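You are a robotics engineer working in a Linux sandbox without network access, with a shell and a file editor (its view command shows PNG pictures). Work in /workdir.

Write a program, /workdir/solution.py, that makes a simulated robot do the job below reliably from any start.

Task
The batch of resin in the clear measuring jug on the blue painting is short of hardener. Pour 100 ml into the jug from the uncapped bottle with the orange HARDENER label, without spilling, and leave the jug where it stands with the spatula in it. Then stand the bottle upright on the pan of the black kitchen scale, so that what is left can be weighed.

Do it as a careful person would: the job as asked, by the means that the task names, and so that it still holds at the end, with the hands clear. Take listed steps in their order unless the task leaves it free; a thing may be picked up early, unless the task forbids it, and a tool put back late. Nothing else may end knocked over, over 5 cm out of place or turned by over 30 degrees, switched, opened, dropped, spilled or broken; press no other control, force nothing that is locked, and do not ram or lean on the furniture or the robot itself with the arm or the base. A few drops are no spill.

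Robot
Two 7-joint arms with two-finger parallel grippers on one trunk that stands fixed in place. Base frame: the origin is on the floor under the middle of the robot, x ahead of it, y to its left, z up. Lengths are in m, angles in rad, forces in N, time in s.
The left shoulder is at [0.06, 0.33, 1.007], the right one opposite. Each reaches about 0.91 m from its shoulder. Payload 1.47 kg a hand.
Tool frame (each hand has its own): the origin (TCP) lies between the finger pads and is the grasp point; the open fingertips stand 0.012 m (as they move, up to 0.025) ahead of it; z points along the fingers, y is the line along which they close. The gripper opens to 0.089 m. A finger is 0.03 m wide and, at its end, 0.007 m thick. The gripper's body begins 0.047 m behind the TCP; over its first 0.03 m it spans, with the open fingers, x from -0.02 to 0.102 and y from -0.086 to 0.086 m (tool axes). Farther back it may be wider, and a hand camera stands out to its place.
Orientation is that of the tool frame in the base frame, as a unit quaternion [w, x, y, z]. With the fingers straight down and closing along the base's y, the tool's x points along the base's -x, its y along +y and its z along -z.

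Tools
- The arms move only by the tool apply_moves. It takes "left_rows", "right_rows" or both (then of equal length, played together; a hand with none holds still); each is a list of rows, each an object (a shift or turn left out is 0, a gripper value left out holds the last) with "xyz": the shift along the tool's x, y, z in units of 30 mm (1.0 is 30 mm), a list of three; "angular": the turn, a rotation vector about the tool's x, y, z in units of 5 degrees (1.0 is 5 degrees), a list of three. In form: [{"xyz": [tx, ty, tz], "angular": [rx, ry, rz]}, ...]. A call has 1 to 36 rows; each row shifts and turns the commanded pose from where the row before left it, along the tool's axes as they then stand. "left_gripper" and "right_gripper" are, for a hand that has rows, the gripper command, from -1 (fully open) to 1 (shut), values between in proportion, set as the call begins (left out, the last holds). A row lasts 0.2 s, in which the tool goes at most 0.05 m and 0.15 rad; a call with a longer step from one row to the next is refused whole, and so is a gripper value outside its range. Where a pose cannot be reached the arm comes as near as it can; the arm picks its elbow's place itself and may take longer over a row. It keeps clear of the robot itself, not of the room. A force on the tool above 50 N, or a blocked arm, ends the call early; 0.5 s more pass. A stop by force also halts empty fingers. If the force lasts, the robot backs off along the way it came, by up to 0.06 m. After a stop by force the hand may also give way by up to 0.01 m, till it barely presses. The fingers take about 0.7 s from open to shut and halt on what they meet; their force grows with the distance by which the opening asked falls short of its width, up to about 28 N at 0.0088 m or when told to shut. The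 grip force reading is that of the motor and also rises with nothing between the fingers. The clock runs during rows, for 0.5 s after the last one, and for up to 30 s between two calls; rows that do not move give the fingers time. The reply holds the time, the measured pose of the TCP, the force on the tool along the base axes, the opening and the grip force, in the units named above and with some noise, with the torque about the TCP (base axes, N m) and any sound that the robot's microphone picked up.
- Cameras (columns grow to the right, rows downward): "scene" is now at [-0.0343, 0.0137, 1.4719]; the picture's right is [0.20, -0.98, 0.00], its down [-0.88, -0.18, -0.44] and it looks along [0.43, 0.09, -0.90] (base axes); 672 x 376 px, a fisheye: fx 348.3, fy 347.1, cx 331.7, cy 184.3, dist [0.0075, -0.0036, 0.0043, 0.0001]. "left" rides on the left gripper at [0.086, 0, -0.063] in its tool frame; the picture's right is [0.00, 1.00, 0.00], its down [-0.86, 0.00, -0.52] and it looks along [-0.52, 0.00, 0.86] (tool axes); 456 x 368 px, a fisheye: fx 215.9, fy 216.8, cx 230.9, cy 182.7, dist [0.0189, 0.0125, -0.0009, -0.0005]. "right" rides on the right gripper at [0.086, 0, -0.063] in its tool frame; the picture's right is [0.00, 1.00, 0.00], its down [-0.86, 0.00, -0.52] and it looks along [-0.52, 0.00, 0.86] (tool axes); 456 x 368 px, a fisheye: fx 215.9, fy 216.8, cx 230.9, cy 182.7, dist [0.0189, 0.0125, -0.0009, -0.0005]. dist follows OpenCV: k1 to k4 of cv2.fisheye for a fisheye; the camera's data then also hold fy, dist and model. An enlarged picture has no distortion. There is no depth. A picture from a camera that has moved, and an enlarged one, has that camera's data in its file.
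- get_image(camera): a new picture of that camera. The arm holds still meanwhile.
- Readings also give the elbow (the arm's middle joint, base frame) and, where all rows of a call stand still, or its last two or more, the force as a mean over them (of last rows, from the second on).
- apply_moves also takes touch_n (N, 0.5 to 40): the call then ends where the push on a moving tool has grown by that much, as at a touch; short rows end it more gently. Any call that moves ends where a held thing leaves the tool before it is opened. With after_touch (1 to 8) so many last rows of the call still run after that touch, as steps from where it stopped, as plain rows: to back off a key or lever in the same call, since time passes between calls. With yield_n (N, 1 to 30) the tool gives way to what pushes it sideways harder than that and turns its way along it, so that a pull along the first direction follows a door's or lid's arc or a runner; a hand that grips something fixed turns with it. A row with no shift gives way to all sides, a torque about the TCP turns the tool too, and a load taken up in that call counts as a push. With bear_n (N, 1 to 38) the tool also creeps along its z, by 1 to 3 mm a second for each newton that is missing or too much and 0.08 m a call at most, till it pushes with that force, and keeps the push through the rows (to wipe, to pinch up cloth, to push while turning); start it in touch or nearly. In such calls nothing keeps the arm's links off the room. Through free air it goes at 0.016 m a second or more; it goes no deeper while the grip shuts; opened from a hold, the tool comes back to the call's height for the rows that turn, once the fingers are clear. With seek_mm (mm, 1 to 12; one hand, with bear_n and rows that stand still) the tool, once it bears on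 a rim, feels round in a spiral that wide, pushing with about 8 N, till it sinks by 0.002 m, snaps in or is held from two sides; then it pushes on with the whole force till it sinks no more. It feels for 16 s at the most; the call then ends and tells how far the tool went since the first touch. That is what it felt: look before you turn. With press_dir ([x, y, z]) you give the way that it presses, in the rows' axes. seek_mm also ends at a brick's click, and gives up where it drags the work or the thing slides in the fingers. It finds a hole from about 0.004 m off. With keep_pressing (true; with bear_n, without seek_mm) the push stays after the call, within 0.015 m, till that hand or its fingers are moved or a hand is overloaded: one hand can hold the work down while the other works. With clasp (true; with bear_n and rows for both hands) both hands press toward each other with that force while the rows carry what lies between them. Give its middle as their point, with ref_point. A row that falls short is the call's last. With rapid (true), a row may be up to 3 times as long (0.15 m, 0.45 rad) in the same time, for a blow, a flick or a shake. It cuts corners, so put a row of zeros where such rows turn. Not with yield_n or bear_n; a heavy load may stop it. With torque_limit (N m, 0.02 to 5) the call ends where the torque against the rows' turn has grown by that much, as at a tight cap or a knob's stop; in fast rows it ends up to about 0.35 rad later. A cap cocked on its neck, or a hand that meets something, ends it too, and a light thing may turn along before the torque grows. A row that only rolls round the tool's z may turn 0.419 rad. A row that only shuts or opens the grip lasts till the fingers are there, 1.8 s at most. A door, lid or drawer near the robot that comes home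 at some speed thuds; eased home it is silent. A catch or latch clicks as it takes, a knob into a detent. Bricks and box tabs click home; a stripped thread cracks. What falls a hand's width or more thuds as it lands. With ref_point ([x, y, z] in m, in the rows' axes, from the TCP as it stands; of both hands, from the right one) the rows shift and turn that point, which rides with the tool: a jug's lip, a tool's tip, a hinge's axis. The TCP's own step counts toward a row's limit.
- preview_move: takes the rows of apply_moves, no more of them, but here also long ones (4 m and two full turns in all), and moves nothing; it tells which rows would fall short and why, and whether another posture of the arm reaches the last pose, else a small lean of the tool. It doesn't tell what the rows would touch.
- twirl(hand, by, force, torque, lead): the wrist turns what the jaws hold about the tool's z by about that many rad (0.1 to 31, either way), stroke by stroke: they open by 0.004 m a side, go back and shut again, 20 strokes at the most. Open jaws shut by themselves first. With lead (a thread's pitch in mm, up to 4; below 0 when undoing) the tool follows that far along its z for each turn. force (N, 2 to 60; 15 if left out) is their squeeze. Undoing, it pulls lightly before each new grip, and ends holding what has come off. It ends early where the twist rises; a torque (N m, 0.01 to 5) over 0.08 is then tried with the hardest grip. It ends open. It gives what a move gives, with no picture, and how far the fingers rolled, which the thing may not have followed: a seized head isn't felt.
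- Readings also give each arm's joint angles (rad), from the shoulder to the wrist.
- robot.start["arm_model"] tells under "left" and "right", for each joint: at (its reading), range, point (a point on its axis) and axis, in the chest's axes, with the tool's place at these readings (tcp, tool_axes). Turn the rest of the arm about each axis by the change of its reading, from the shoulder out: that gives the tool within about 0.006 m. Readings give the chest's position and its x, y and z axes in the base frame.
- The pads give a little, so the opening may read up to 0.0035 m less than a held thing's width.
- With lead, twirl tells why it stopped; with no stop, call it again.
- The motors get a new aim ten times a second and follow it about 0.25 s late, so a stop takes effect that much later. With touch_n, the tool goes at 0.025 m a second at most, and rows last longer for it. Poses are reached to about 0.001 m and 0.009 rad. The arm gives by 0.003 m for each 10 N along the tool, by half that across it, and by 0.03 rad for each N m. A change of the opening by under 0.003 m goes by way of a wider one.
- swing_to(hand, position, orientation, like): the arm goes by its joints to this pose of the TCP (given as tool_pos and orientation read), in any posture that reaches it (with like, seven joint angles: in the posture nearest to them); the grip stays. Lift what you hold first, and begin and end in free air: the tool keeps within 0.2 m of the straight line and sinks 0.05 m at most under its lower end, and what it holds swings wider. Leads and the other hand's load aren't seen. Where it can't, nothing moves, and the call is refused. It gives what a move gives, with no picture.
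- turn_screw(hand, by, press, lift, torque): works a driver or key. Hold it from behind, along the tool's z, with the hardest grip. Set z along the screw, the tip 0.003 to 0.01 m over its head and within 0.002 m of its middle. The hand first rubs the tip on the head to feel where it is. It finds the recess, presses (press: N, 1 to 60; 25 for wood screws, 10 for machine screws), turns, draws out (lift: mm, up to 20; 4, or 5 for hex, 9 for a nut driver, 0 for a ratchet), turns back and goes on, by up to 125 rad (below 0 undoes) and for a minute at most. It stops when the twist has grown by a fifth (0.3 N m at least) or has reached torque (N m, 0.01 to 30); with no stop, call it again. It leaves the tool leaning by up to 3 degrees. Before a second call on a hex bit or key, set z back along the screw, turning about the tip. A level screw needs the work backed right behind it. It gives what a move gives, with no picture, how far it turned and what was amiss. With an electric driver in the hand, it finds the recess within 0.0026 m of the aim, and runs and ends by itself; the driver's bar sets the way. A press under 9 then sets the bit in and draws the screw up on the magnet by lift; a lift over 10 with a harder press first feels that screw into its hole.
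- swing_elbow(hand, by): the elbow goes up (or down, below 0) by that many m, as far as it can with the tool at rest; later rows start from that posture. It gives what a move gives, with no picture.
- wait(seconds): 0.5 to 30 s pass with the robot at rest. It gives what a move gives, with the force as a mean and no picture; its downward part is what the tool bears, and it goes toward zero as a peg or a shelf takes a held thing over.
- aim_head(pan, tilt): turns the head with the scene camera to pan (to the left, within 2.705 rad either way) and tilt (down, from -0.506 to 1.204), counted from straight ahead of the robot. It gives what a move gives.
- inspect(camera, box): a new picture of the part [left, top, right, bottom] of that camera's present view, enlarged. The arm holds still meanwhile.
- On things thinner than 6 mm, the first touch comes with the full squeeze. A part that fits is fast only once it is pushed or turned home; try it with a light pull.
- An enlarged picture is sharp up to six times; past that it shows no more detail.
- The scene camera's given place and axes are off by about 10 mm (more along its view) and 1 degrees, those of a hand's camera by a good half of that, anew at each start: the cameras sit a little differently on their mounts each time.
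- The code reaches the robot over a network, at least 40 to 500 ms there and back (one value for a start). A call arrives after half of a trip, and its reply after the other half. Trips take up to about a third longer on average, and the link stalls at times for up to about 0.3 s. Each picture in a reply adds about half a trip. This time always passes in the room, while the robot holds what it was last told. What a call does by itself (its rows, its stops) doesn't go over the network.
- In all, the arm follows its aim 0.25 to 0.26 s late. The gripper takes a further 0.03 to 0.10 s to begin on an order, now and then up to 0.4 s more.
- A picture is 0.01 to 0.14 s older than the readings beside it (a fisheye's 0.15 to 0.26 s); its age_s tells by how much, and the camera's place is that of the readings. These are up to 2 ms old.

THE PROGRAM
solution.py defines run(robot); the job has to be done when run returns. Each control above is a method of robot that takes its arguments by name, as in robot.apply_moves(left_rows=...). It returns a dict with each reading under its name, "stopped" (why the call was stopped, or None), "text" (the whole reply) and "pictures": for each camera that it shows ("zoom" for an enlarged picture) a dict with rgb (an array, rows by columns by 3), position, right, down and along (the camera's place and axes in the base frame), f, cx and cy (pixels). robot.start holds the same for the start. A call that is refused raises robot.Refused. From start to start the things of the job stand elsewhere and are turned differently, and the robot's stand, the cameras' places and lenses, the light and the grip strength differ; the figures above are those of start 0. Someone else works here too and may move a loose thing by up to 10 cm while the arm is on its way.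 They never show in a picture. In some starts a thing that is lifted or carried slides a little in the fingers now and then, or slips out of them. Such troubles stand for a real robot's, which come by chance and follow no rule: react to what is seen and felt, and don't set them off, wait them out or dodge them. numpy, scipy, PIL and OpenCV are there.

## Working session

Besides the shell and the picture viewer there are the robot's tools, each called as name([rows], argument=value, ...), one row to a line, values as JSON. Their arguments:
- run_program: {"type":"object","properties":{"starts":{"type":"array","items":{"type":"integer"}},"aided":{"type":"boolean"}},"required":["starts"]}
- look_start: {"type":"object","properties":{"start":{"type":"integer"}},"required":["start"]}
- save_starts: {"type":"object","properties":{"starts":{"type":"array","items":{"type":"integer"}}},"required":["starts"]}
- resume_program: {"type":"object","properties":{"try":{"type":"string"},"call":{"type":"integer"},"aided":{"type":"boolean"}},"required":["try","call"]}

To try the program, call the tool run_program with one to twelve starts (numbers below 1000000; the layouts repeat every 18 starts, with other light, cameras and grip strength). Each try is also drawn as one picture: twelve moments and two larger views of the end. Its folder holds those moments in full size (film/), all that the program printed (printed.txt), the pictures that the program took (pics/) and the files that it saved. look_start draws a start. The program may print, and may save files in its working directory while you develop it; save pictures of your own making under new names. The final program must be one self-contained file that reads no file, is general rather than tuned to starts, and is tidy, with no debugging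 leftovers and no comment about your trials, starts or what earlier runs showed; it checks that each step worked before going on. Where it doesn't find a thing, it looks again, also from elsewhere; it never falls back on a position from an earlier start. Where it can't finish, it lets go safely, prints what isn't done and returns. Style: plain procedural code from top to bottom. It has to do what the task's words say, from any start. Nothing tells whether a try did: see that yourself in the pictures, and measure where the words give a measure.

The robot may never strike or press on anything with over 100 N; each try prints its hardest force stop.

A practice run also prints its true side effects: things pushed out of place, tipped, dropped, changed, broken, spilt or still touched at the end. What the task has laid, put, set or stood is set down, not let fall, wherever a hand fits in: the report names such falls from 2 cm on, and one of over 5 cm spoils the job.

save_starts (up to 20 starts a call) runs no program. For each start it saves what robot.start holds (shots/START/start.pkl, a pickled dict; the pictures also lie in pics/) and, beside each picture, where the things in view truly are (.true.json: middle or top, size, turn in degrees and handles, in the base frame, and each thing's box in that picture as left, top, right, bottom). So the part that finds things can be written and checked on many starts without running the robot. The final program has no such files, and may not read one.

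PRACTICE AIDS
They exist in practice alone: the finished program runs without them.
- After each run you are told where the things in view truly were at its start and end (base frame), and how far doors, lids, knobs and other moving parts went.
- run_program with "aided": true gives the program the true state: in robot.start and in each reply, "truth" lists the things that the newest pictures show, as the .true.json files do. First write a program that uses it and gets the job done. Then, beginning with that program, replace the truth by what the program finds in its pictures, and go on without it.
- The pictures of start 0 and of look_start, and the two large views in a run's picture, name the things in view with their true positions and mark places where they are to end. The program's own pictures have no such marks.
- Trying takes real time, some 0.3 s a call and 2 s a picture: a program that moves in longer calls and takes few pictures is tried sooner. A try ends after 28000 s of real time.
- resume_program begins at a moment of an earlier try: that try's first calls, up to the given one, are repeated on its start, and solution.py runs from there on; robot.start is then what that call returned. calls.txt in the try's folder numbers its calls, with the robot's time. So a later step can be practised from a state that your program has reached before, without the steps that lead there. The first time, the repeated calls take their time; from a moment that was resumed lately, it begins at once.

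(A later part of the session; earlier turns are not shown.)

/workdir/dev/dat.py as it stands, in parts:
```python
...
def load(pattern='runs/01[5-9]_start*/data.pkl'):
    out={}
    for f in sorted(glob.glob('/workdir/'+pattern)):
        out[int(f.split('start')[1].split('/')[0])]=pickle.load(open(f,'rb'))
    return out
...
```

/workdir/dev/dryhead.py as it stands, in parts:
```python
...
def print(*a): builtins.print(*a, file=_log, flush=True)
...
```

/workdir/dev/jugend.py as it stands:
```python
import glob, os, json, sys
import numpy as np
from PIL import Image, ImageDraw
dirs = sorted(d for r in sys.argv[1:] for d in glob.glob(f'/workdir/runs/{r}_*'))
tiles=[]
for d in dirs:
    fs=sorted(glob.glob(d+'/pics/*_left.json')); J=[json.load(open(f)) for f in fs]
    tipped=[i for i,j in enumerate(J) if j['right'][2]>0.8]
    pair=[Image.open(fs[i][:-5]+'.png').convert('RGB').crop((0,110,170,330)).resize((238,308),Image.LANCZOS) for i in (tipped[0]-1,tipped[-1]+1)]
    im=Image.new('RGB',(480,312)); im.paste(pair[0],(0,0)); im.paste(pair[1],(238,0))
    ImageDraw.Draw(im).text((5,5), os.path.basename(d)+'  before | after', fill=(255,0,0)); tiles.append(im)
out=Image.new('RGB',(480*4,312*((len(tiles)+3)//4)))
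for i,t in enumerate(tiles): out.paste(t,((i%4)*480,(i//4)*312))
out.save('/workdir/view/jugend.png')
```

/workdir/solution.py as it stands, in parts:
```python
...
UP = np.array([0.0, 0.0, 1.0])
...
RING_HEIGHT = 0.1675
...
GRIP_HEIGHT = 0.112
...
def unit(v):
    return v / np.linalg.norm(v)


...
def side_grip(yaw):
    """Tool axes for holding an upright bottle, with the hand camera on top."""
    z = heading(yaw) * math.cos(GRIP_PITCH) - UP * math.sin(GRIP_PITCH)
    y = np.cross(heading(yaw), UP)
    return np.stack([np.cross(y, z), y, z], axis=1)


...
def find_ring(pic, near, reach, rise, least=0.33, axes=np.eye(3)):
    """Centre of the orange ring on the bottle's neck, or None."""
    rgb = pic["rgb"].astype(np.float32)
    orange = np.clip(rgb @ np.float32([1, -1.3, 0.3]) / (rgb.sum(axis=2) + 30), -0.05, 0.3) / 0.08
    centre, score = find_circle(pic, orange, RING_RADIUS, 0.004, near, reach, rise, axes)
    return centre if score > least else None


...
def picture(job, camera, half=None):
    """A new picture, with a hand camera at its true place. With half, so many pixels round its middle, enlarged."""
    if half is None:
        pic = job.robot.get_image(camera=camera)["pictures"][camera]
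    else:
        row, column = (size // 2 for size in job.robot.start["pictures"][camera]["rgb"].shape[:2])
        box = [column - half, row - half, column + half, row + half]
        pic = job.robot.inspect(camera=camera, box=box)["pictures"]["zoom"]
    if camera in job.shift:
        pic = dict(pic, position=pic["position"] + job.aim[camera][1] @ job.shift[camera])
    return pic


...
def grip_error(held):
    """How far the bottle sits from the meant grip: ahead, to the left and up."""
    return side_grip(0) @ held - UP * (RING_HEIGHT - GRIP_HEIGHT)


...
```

```bash
cd /workdir; python3 - <<'E'
import glob, os
from PIL import Image, ImageDraw
dirs = sorted(glob.glob('/workdir/runs/032_*'))
out=Image.new('RGB',(400*4,330*3))
for i,d in enumerate(dirs):
    z = sorted(glob.glob(d+'/pics/*_zoom.png'))[-1]
    im = Image.open(z).convert('RGB').rotate(180); w,h=im.size
    im = im.crop((int(w*.02),int(h*.18),int(w*.62),int(h*.70))).resize((400,330), Image.LANCZOS)
    ImageDraw.Draw(im).text((5,5), os.path.basename(d), fill=(255,0,0))
    out.paste(im,((i%4)*400,(i//4)*330))
out.save('/workdir/view/disp.png')
E
python3 dev/jugend.py 032
```

```text
(no output)
```

View /workdir/view/disp.png

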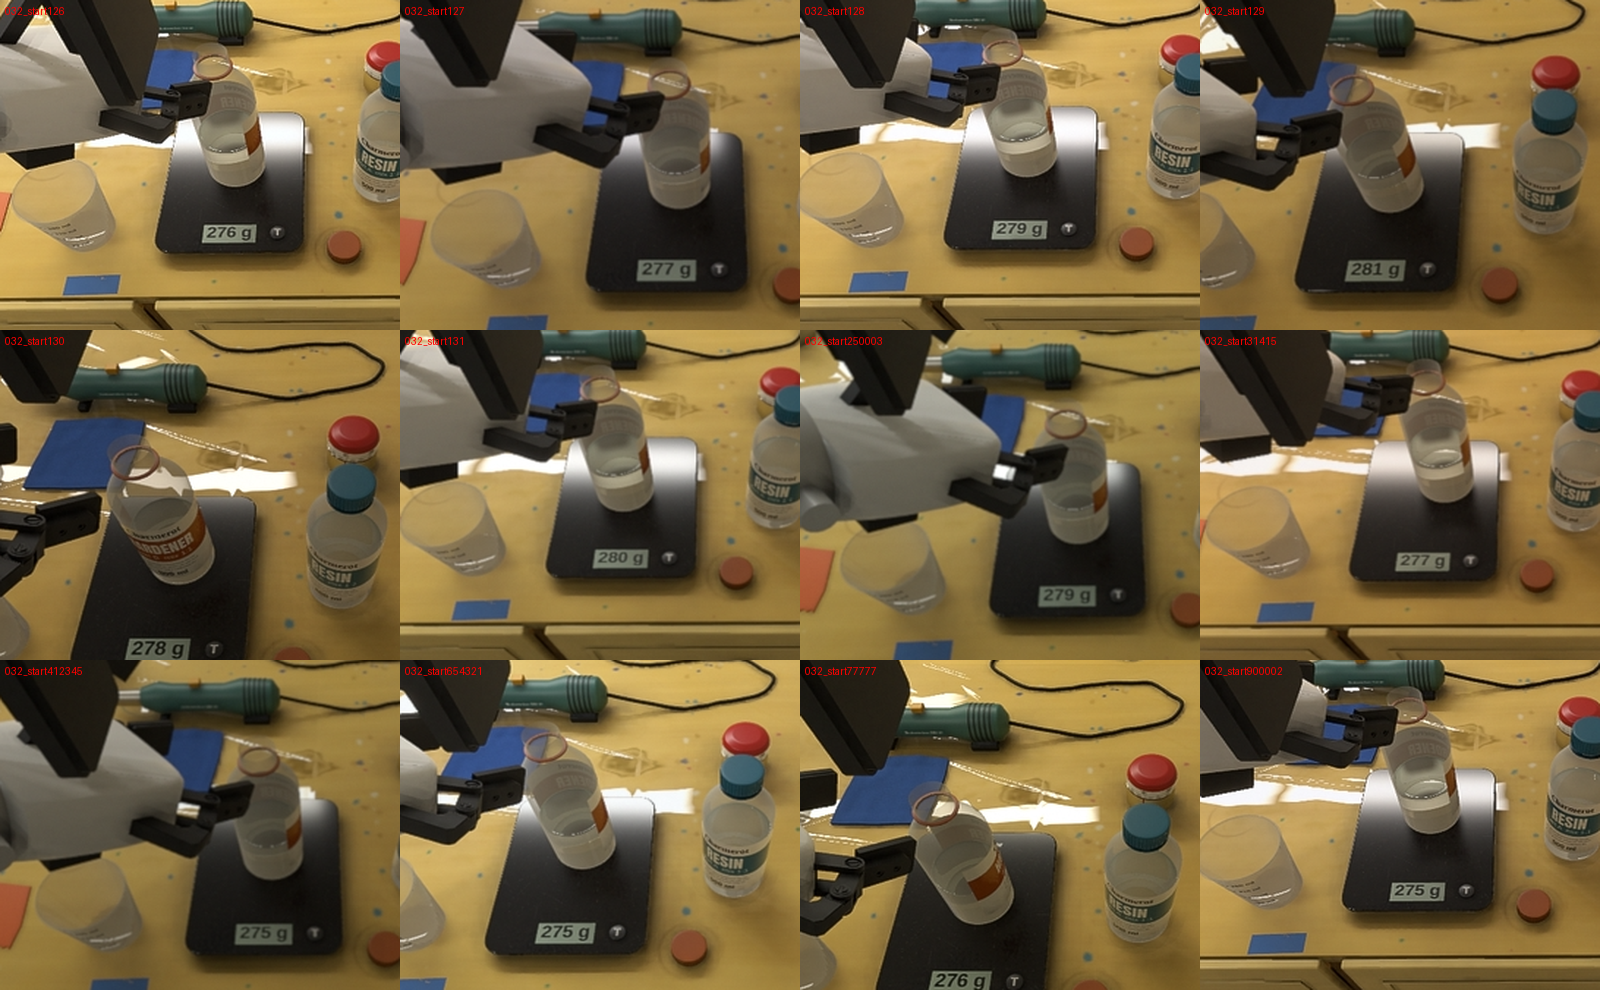

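View /workdir/view/jugend.png

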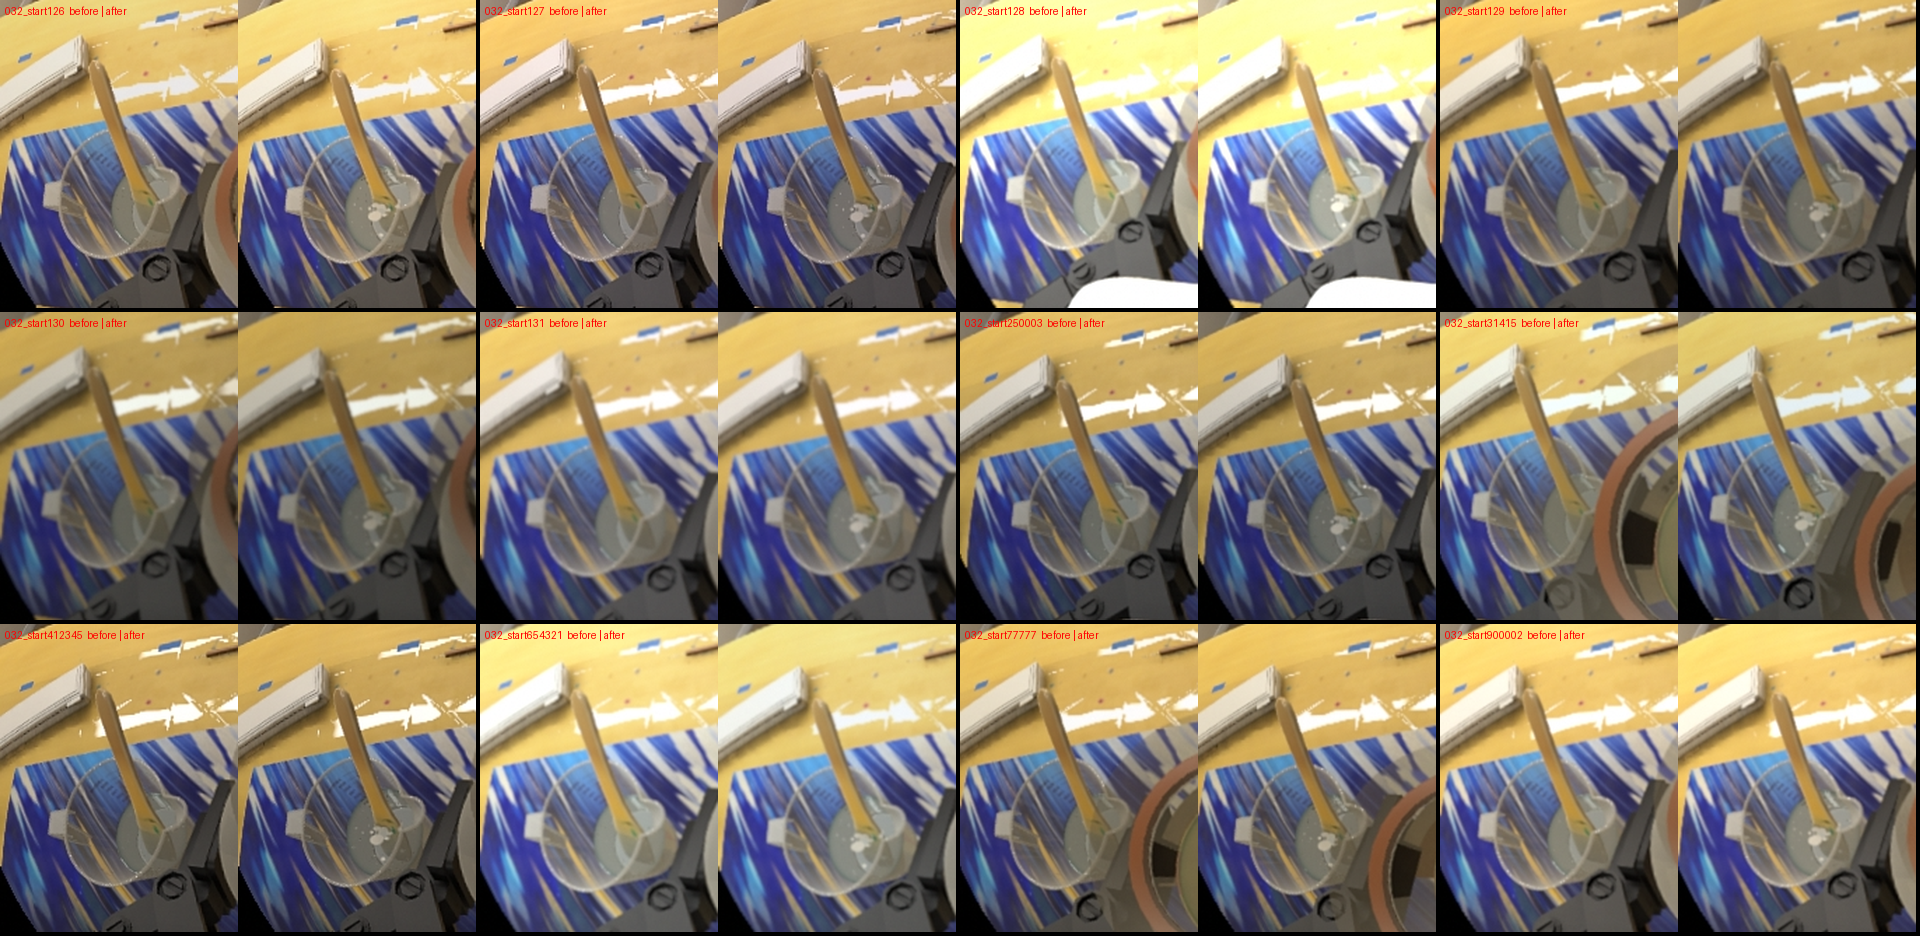

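```bash
cd /workdir; cat > dev/slides.py <<'E'
import glob, json, os, sys
from PIL import Image
from multiprocessing import Pool
exec(open('/workdir/solution.py').read())
np.set_printoptions(precision=0, suppress=True)
def held(f):
    j=json.load(open(f)); a=unit(np.array([-.52,0,.86]))
    pic=dict(j,rgb=np.array(Image.open(f[:-5]+'.png').convert('RGB')),position=np.array([.086,0,-.063]),right=np.array([0,1.,0]),along=a,down=np.cross(a,[0,1.,0]))
    up=side_grip(0).T
    c=find_ring(pic,up@UP*(RING_HEIGHT-GRIP_HEIGHT-.012),.03,.04,.2,up)
    return None if c is None else grip_error(c)*1000
def one(d):
    fs=sorted(glob.glob(d+'/pics/*_left.json')); J=[json.load(open(f)) for f in fs]
    t=[i for i,j in enumerate(J) if j['right'][2]>0.8]
    a,b=held(fs[t[0]-3]),held(fs[-2])
    return os.path.basename(d), None if a is None or b is None else (b-a, round(float(np.linalg.norm(b-a))))
with Pool(4) as p:
    for r in p.map(one,sorted(glob.glob('/workdir/runs/03[12]_*'))): print(*r)
E
python3 dev/slides.py; for s in 116 118 122 125; do echo "== $s"; sed -n '24,62p' runs/031_start$s/calls.txt | awk '{printf "%s:%s:%s ", $1,$2,$4}' | sed 's/apply_moves/mv/g; s/get_image/img/g'; echo; done
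```

```text
031_start114 (array([-0.,  0.,  0.]), 0)
031_start115 (array([-0., -0., -0.]), 0)
031_start116 (array([ -9.,  -1., -16.]), 18)
031_start117 (array([0., 0., 0.]), 0)
031_start118 (array([-10.,   0., -11.]), 15)
031_start119 (array([-0.,  0.,  1.]), 1)
031_start120 (array([ -7.,   0., -15.]), 16)
031_start121 (array([-0., -0.,  0.]), 0)
031_start122 (array([-4., -0., -4.]), 6)
031_start123 (array([ -8.,   0., -16.]), 18)
031_start124 (array([-0., -0.,  0.]), 1)
031_start125 (array([-2.,  0., -3.]), 4)
032_start126 (array([-0.,  0.,  0.]), 0)
032_start127 (array([ -9.,   0., -11.]), 14)
032_start128 (array([-0.,  0.,  0.]), 0)
032_start129 (array([ 1., -1.,  0.]), 1)
032_start130 (array([-5., -0., -8.]), 9)
032_start131 (array([1., 0., 1.]), 2)
032_start250003 (array([0., 0., 0.]), 0)
032_start31415 (array([-10.,  -0., -24.]), 26)
032_start412345 (array([0., 0., 0.]), 0)
032_start654321 (array([-8.,  1., -6.]), 10)
032_start77777 (array([-4.,  0., -2.]), 4)
032_start900002 (array([ -9.,   0., -18.]), 20)
== 116
24:37.6:mv 25:37.8:img 26:40.5:wait 27:43.1:mv 28:46.0:mv 29:47.4:mv 30:47.5:img 31:49.5:mv 32:49.7:img 33:51.3:mv 34:51.4:img 35:55.3:mv 36:55.5:img 37:57.7:mv 38:59.1:mv 39:59.3:img 40:61.2:mv 41:61.4:img 42:63.8:mv 43:63.9:img 44:64.2:img 45:69.8:mv 46:69.9:img 47:70.2:img 48:71.8:swing_elbow 49:78.8:mv 50:78.9:img 51:79.2:img 52:94.9:wait 53:110.6:wait 54:110.7:img 55:111.0:img 56:126.7:wait 57:142.4:wait 58:142.5:img 59:142.8:img 60:158.5:wait 61:174.1:wait 62:174.3:img 
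== 118
24:36.6:mv 25:36.8:img 26:39.5:wait 27:41.5:mv 28:44.4:mv 29:45.8:mv 30:46.0:img 31:47.9:mv 32:48.1:img 33:49.6:mv 34:49.8:img 35:53.6:mv 36:53.8:img 37:55.9:mv 38:57.4:mv 39:57.5:img 40:59.6:mv 41:59.8:img 42:62.1:mv 43:62.2:img 44:62.5:img 45:66.7:mv 46:66.8:img 47:67.1:img 48:68.6:swing_elbow 49:75.7:mv 50:75.8:img 51:76.1:img 52:91.8:wait 53:107.4:wait 54:107.5:img 55:107.8:img 56:123.5:wait 57:139.1:wait 58:139.3:img 59:139.5:img 60:155.2:wait 61:170.9:wait 62:171.0:img 
== 122
24:33.8:mv 25:33.9:img 26:36.5:wait 27:39.3:mv 28:42.1:mv 29:43.4:mv 30:43.5:img 31:45.4:mv 32:45.4:img 33:46.9:mv 34:46.9:img 35:50.6:mv 36:50.7:img 37:52.7:mv 38:54.1:mv 39:54.1:img 40:56.2:mv 41:58.8:wait 42:60.6:mv 43:63.3:mv 44:64.5:mv 45:64.5:img 46:66.4:mv 47:66.5:img 48:67.8:mv 49:67.8:img 50:71.4:mv 51:71.5:img 52:73.5:mv 53:74.9:mv 54:75.0:img 55:76.8:mv 56:76.9:img 57:79.3:mv 58:79.3:img 59:79.4:img 60:85.1:mv 61:85.1:img 62:85.3:img 
== 125
24:33.6:mv 25:33.8:img 26:36.5:wait 27:38.3:mv 28:41.1:mv 29:42.7:mv 30:42.8:img 31:44.7:mv 32:44.8:img 33:46.4:mv 34:46.5:img 35:50.1:mv 36:50.2:img 37:52.3:mv 38:53.8:mv 39:53.9:img 40:55.8:mv 41:55.9:img 42:58.2:mv 43:58.3:img 44:58.5:img 45:61.6:mv 46:61.7:img 47:62.0:img 48:69.1:mv 49:69.2:img 50:69.4:img 51:85.0:wait 52:100.7:wait 53:100.8:img 54:101.0:img 55:116.9:wait 56:132.5:wait 57:132.6:img 58:132.8:img 59:148.4:wait 60:164.0:wait 61:164.2:img 62:164.3:img 
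```

```bash
cd /workdir; cat > dev/slides2.py <<'E'
src=open('/workdir/dev/slides.py').read().split('def one')[0]; exec(src)
def one(d):
    fs=sorted(glob.glob(d+'/pics/*_left.json')); J=[json.load(open(f)) for f in fs]
    t=[i for i,j in enumerate(J) if j['right'][2]>0.8]
    a=held(fs[t[0]-3]); out=[]
    for i in [t[0],t[-1]]+list(range(t[-1]+1,len(fs)-1)):
        b=held(fs[i]); out.append('none' if b is None else '%d/%d'%(round((b-a)[0]),round((b-a)[2])))
    return os.path.basename(d), 'ready, last weigh, upright, ..., over pan:', *out
with Pool(4) as p:
    for r in p.map(one,[glob.glob(f'/workdir/runs/03[12]_start{s}')[0] for s in (116,118,120,123,127,130,31415,654321,900002)]): print(*r)
E
python3 dev/slides2.py; python3 - <<'E'
from PIL import Image, ImageDraw
import glob
items=[('031_start116',25),('031_start118',25),('031_start122',25),('031_start125',25)]
out=Image.new('RGB',(456*4,368*2))
import os
for k,(d,c) in enumerate(items):
    fs=sorted(glob.glob(f'/workdir/runs/{d}/pics/*_left.png'))
    # pictures in order: start, mount, jug looks, three approach looks, in hand, after first lift
    lines=[l.split() for l in open(f'/workdir/runs/{d}/calls.txt') if l[0].isdigit()]
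    shots=[int(l[0]) for l in lines if l[3] in('get_image','inspect')]
    allp=sorted(f for f in glob.glob(f'/workdir/runs/{d}/pics/*.png') if not os.path.basename(f).startswith('000'))
    i=shots.index(c)
    for r,f in enumerate((allp[i-1+0],allp[i+0])):
        im=Image.open(f).convert('RGB').resize((456,368)); ImageDraw.Draw(im).text((5,5),d+' '+os.path.basename(f),fill=(255,0,0)); out.paste(im,(456*k,368*r))
out.save('/workdir/view/slip.png')
E
```

```text
031_start116 ready, last weigh, upright, ..., over pan: -8/-9 -9/-8 -9/-8 -9/-16
031_start118 ready, last weigh, upright, ..., over pan: 0/0 -5/-3 -4/-3 -10/-11
031_start120 ready, last weigh, upright, ..., over pan: -1/-1 -4/-1 -7/-5 -7/-15
031_start123 ready, last weigh, upright, ..., over pan: -1/-1 -1/-1 -4/-7 -8/-16
032_start127 ready, last weigh, upright, ..., over pan: -1/0 -3/-2 -5/-5 -9/-11
032_start130 ready, last weigh, upright, ..., over pan: 1/-1 1/-1 1/-1 -5/-8
032_start31415 ready, last weigh, upright, ..., over pan: 0/1 1/1 -5/-9 -10/-24
032_start654321 ready, last weigh, upright, ..., over pan: -3/-2 -4/-2 -3/-2 -8/-6
032_start900002 ready, last weigh, upright, ..., over pan: -2/-7 -3/-7 -3/-7 -9/-18
```

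View /workdir/view/slip.png

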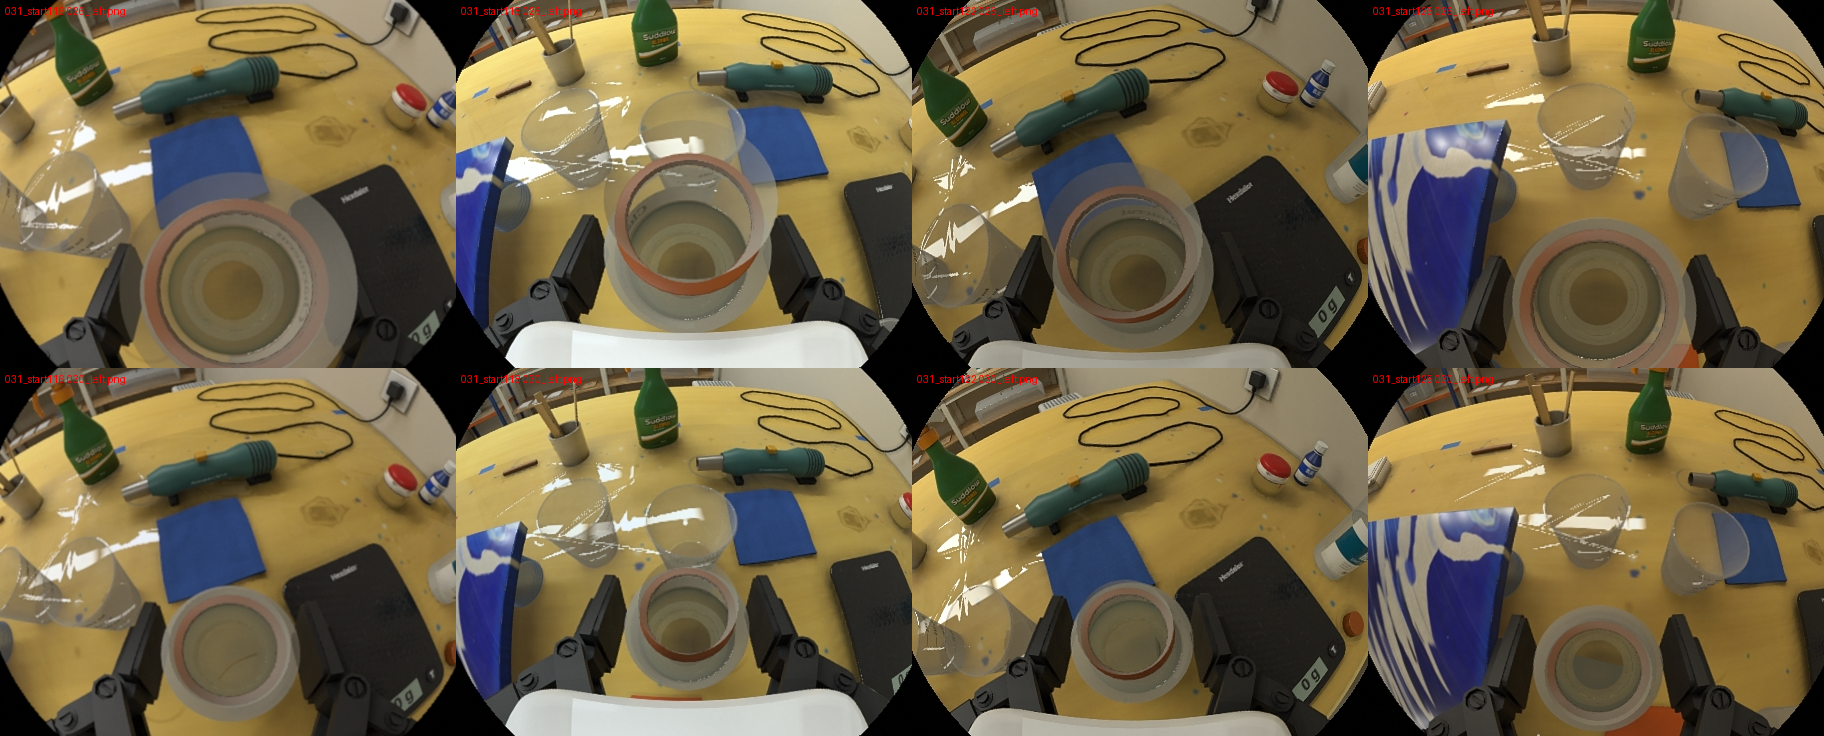

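```bash
cd /workdir; for d in runs/031_* runs/032_*; do cmp -s $d/solution.py solution.py || echo "differs: $d"; done; echo compared; wc -l solution.py; awk 'length>120' solution.py | wc -l; grep -nE "open\(|pickle|imwrite|imread|truth|np\.load|TODO|debug|start [0-9]|run [0-9]|trial" solution.py; grep -n "^import\|^from" solution.py; grep -n "#" solution.py | grep -v -- "-----"
```

```text
compared
796 solution.py
0
6:import math
7:from functools import partial
8:from types import SimpleNamespace
10:import cv2
11:import numpy as np
12:from scipy import ndimage, optimize
13:from scipy.spatial.transform import Rotation
18:# The things (m). The bottle is known by the orange ring that its cap left on the neck.
28:# The grip: from the side and somewhat from above, so that the hand clears the cups on the bench.
33:# Below this load on the hand (g), something else bears the bottle.
36:# The left elbow is on top for reaching (rough joint angles), and lower for pouring (its height in m).
37:# That keeps the wrist bent; a straight wrist may flip over and run into its stops.
42:# The pour (tilts in degrees, masses in g). The bottle tips to the left, over the near side of the jug, and in the
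43:# plane in which the fingers close, so that its weight cannot turn it between the pads.
48:# Held level, the bottle stops running at about LEVEL_MASS, and at MASS_PER_DEGREE more for each degree short of
49:# that. One short dip lets out the square of the excess, divided by DIP_SPREAD.
```

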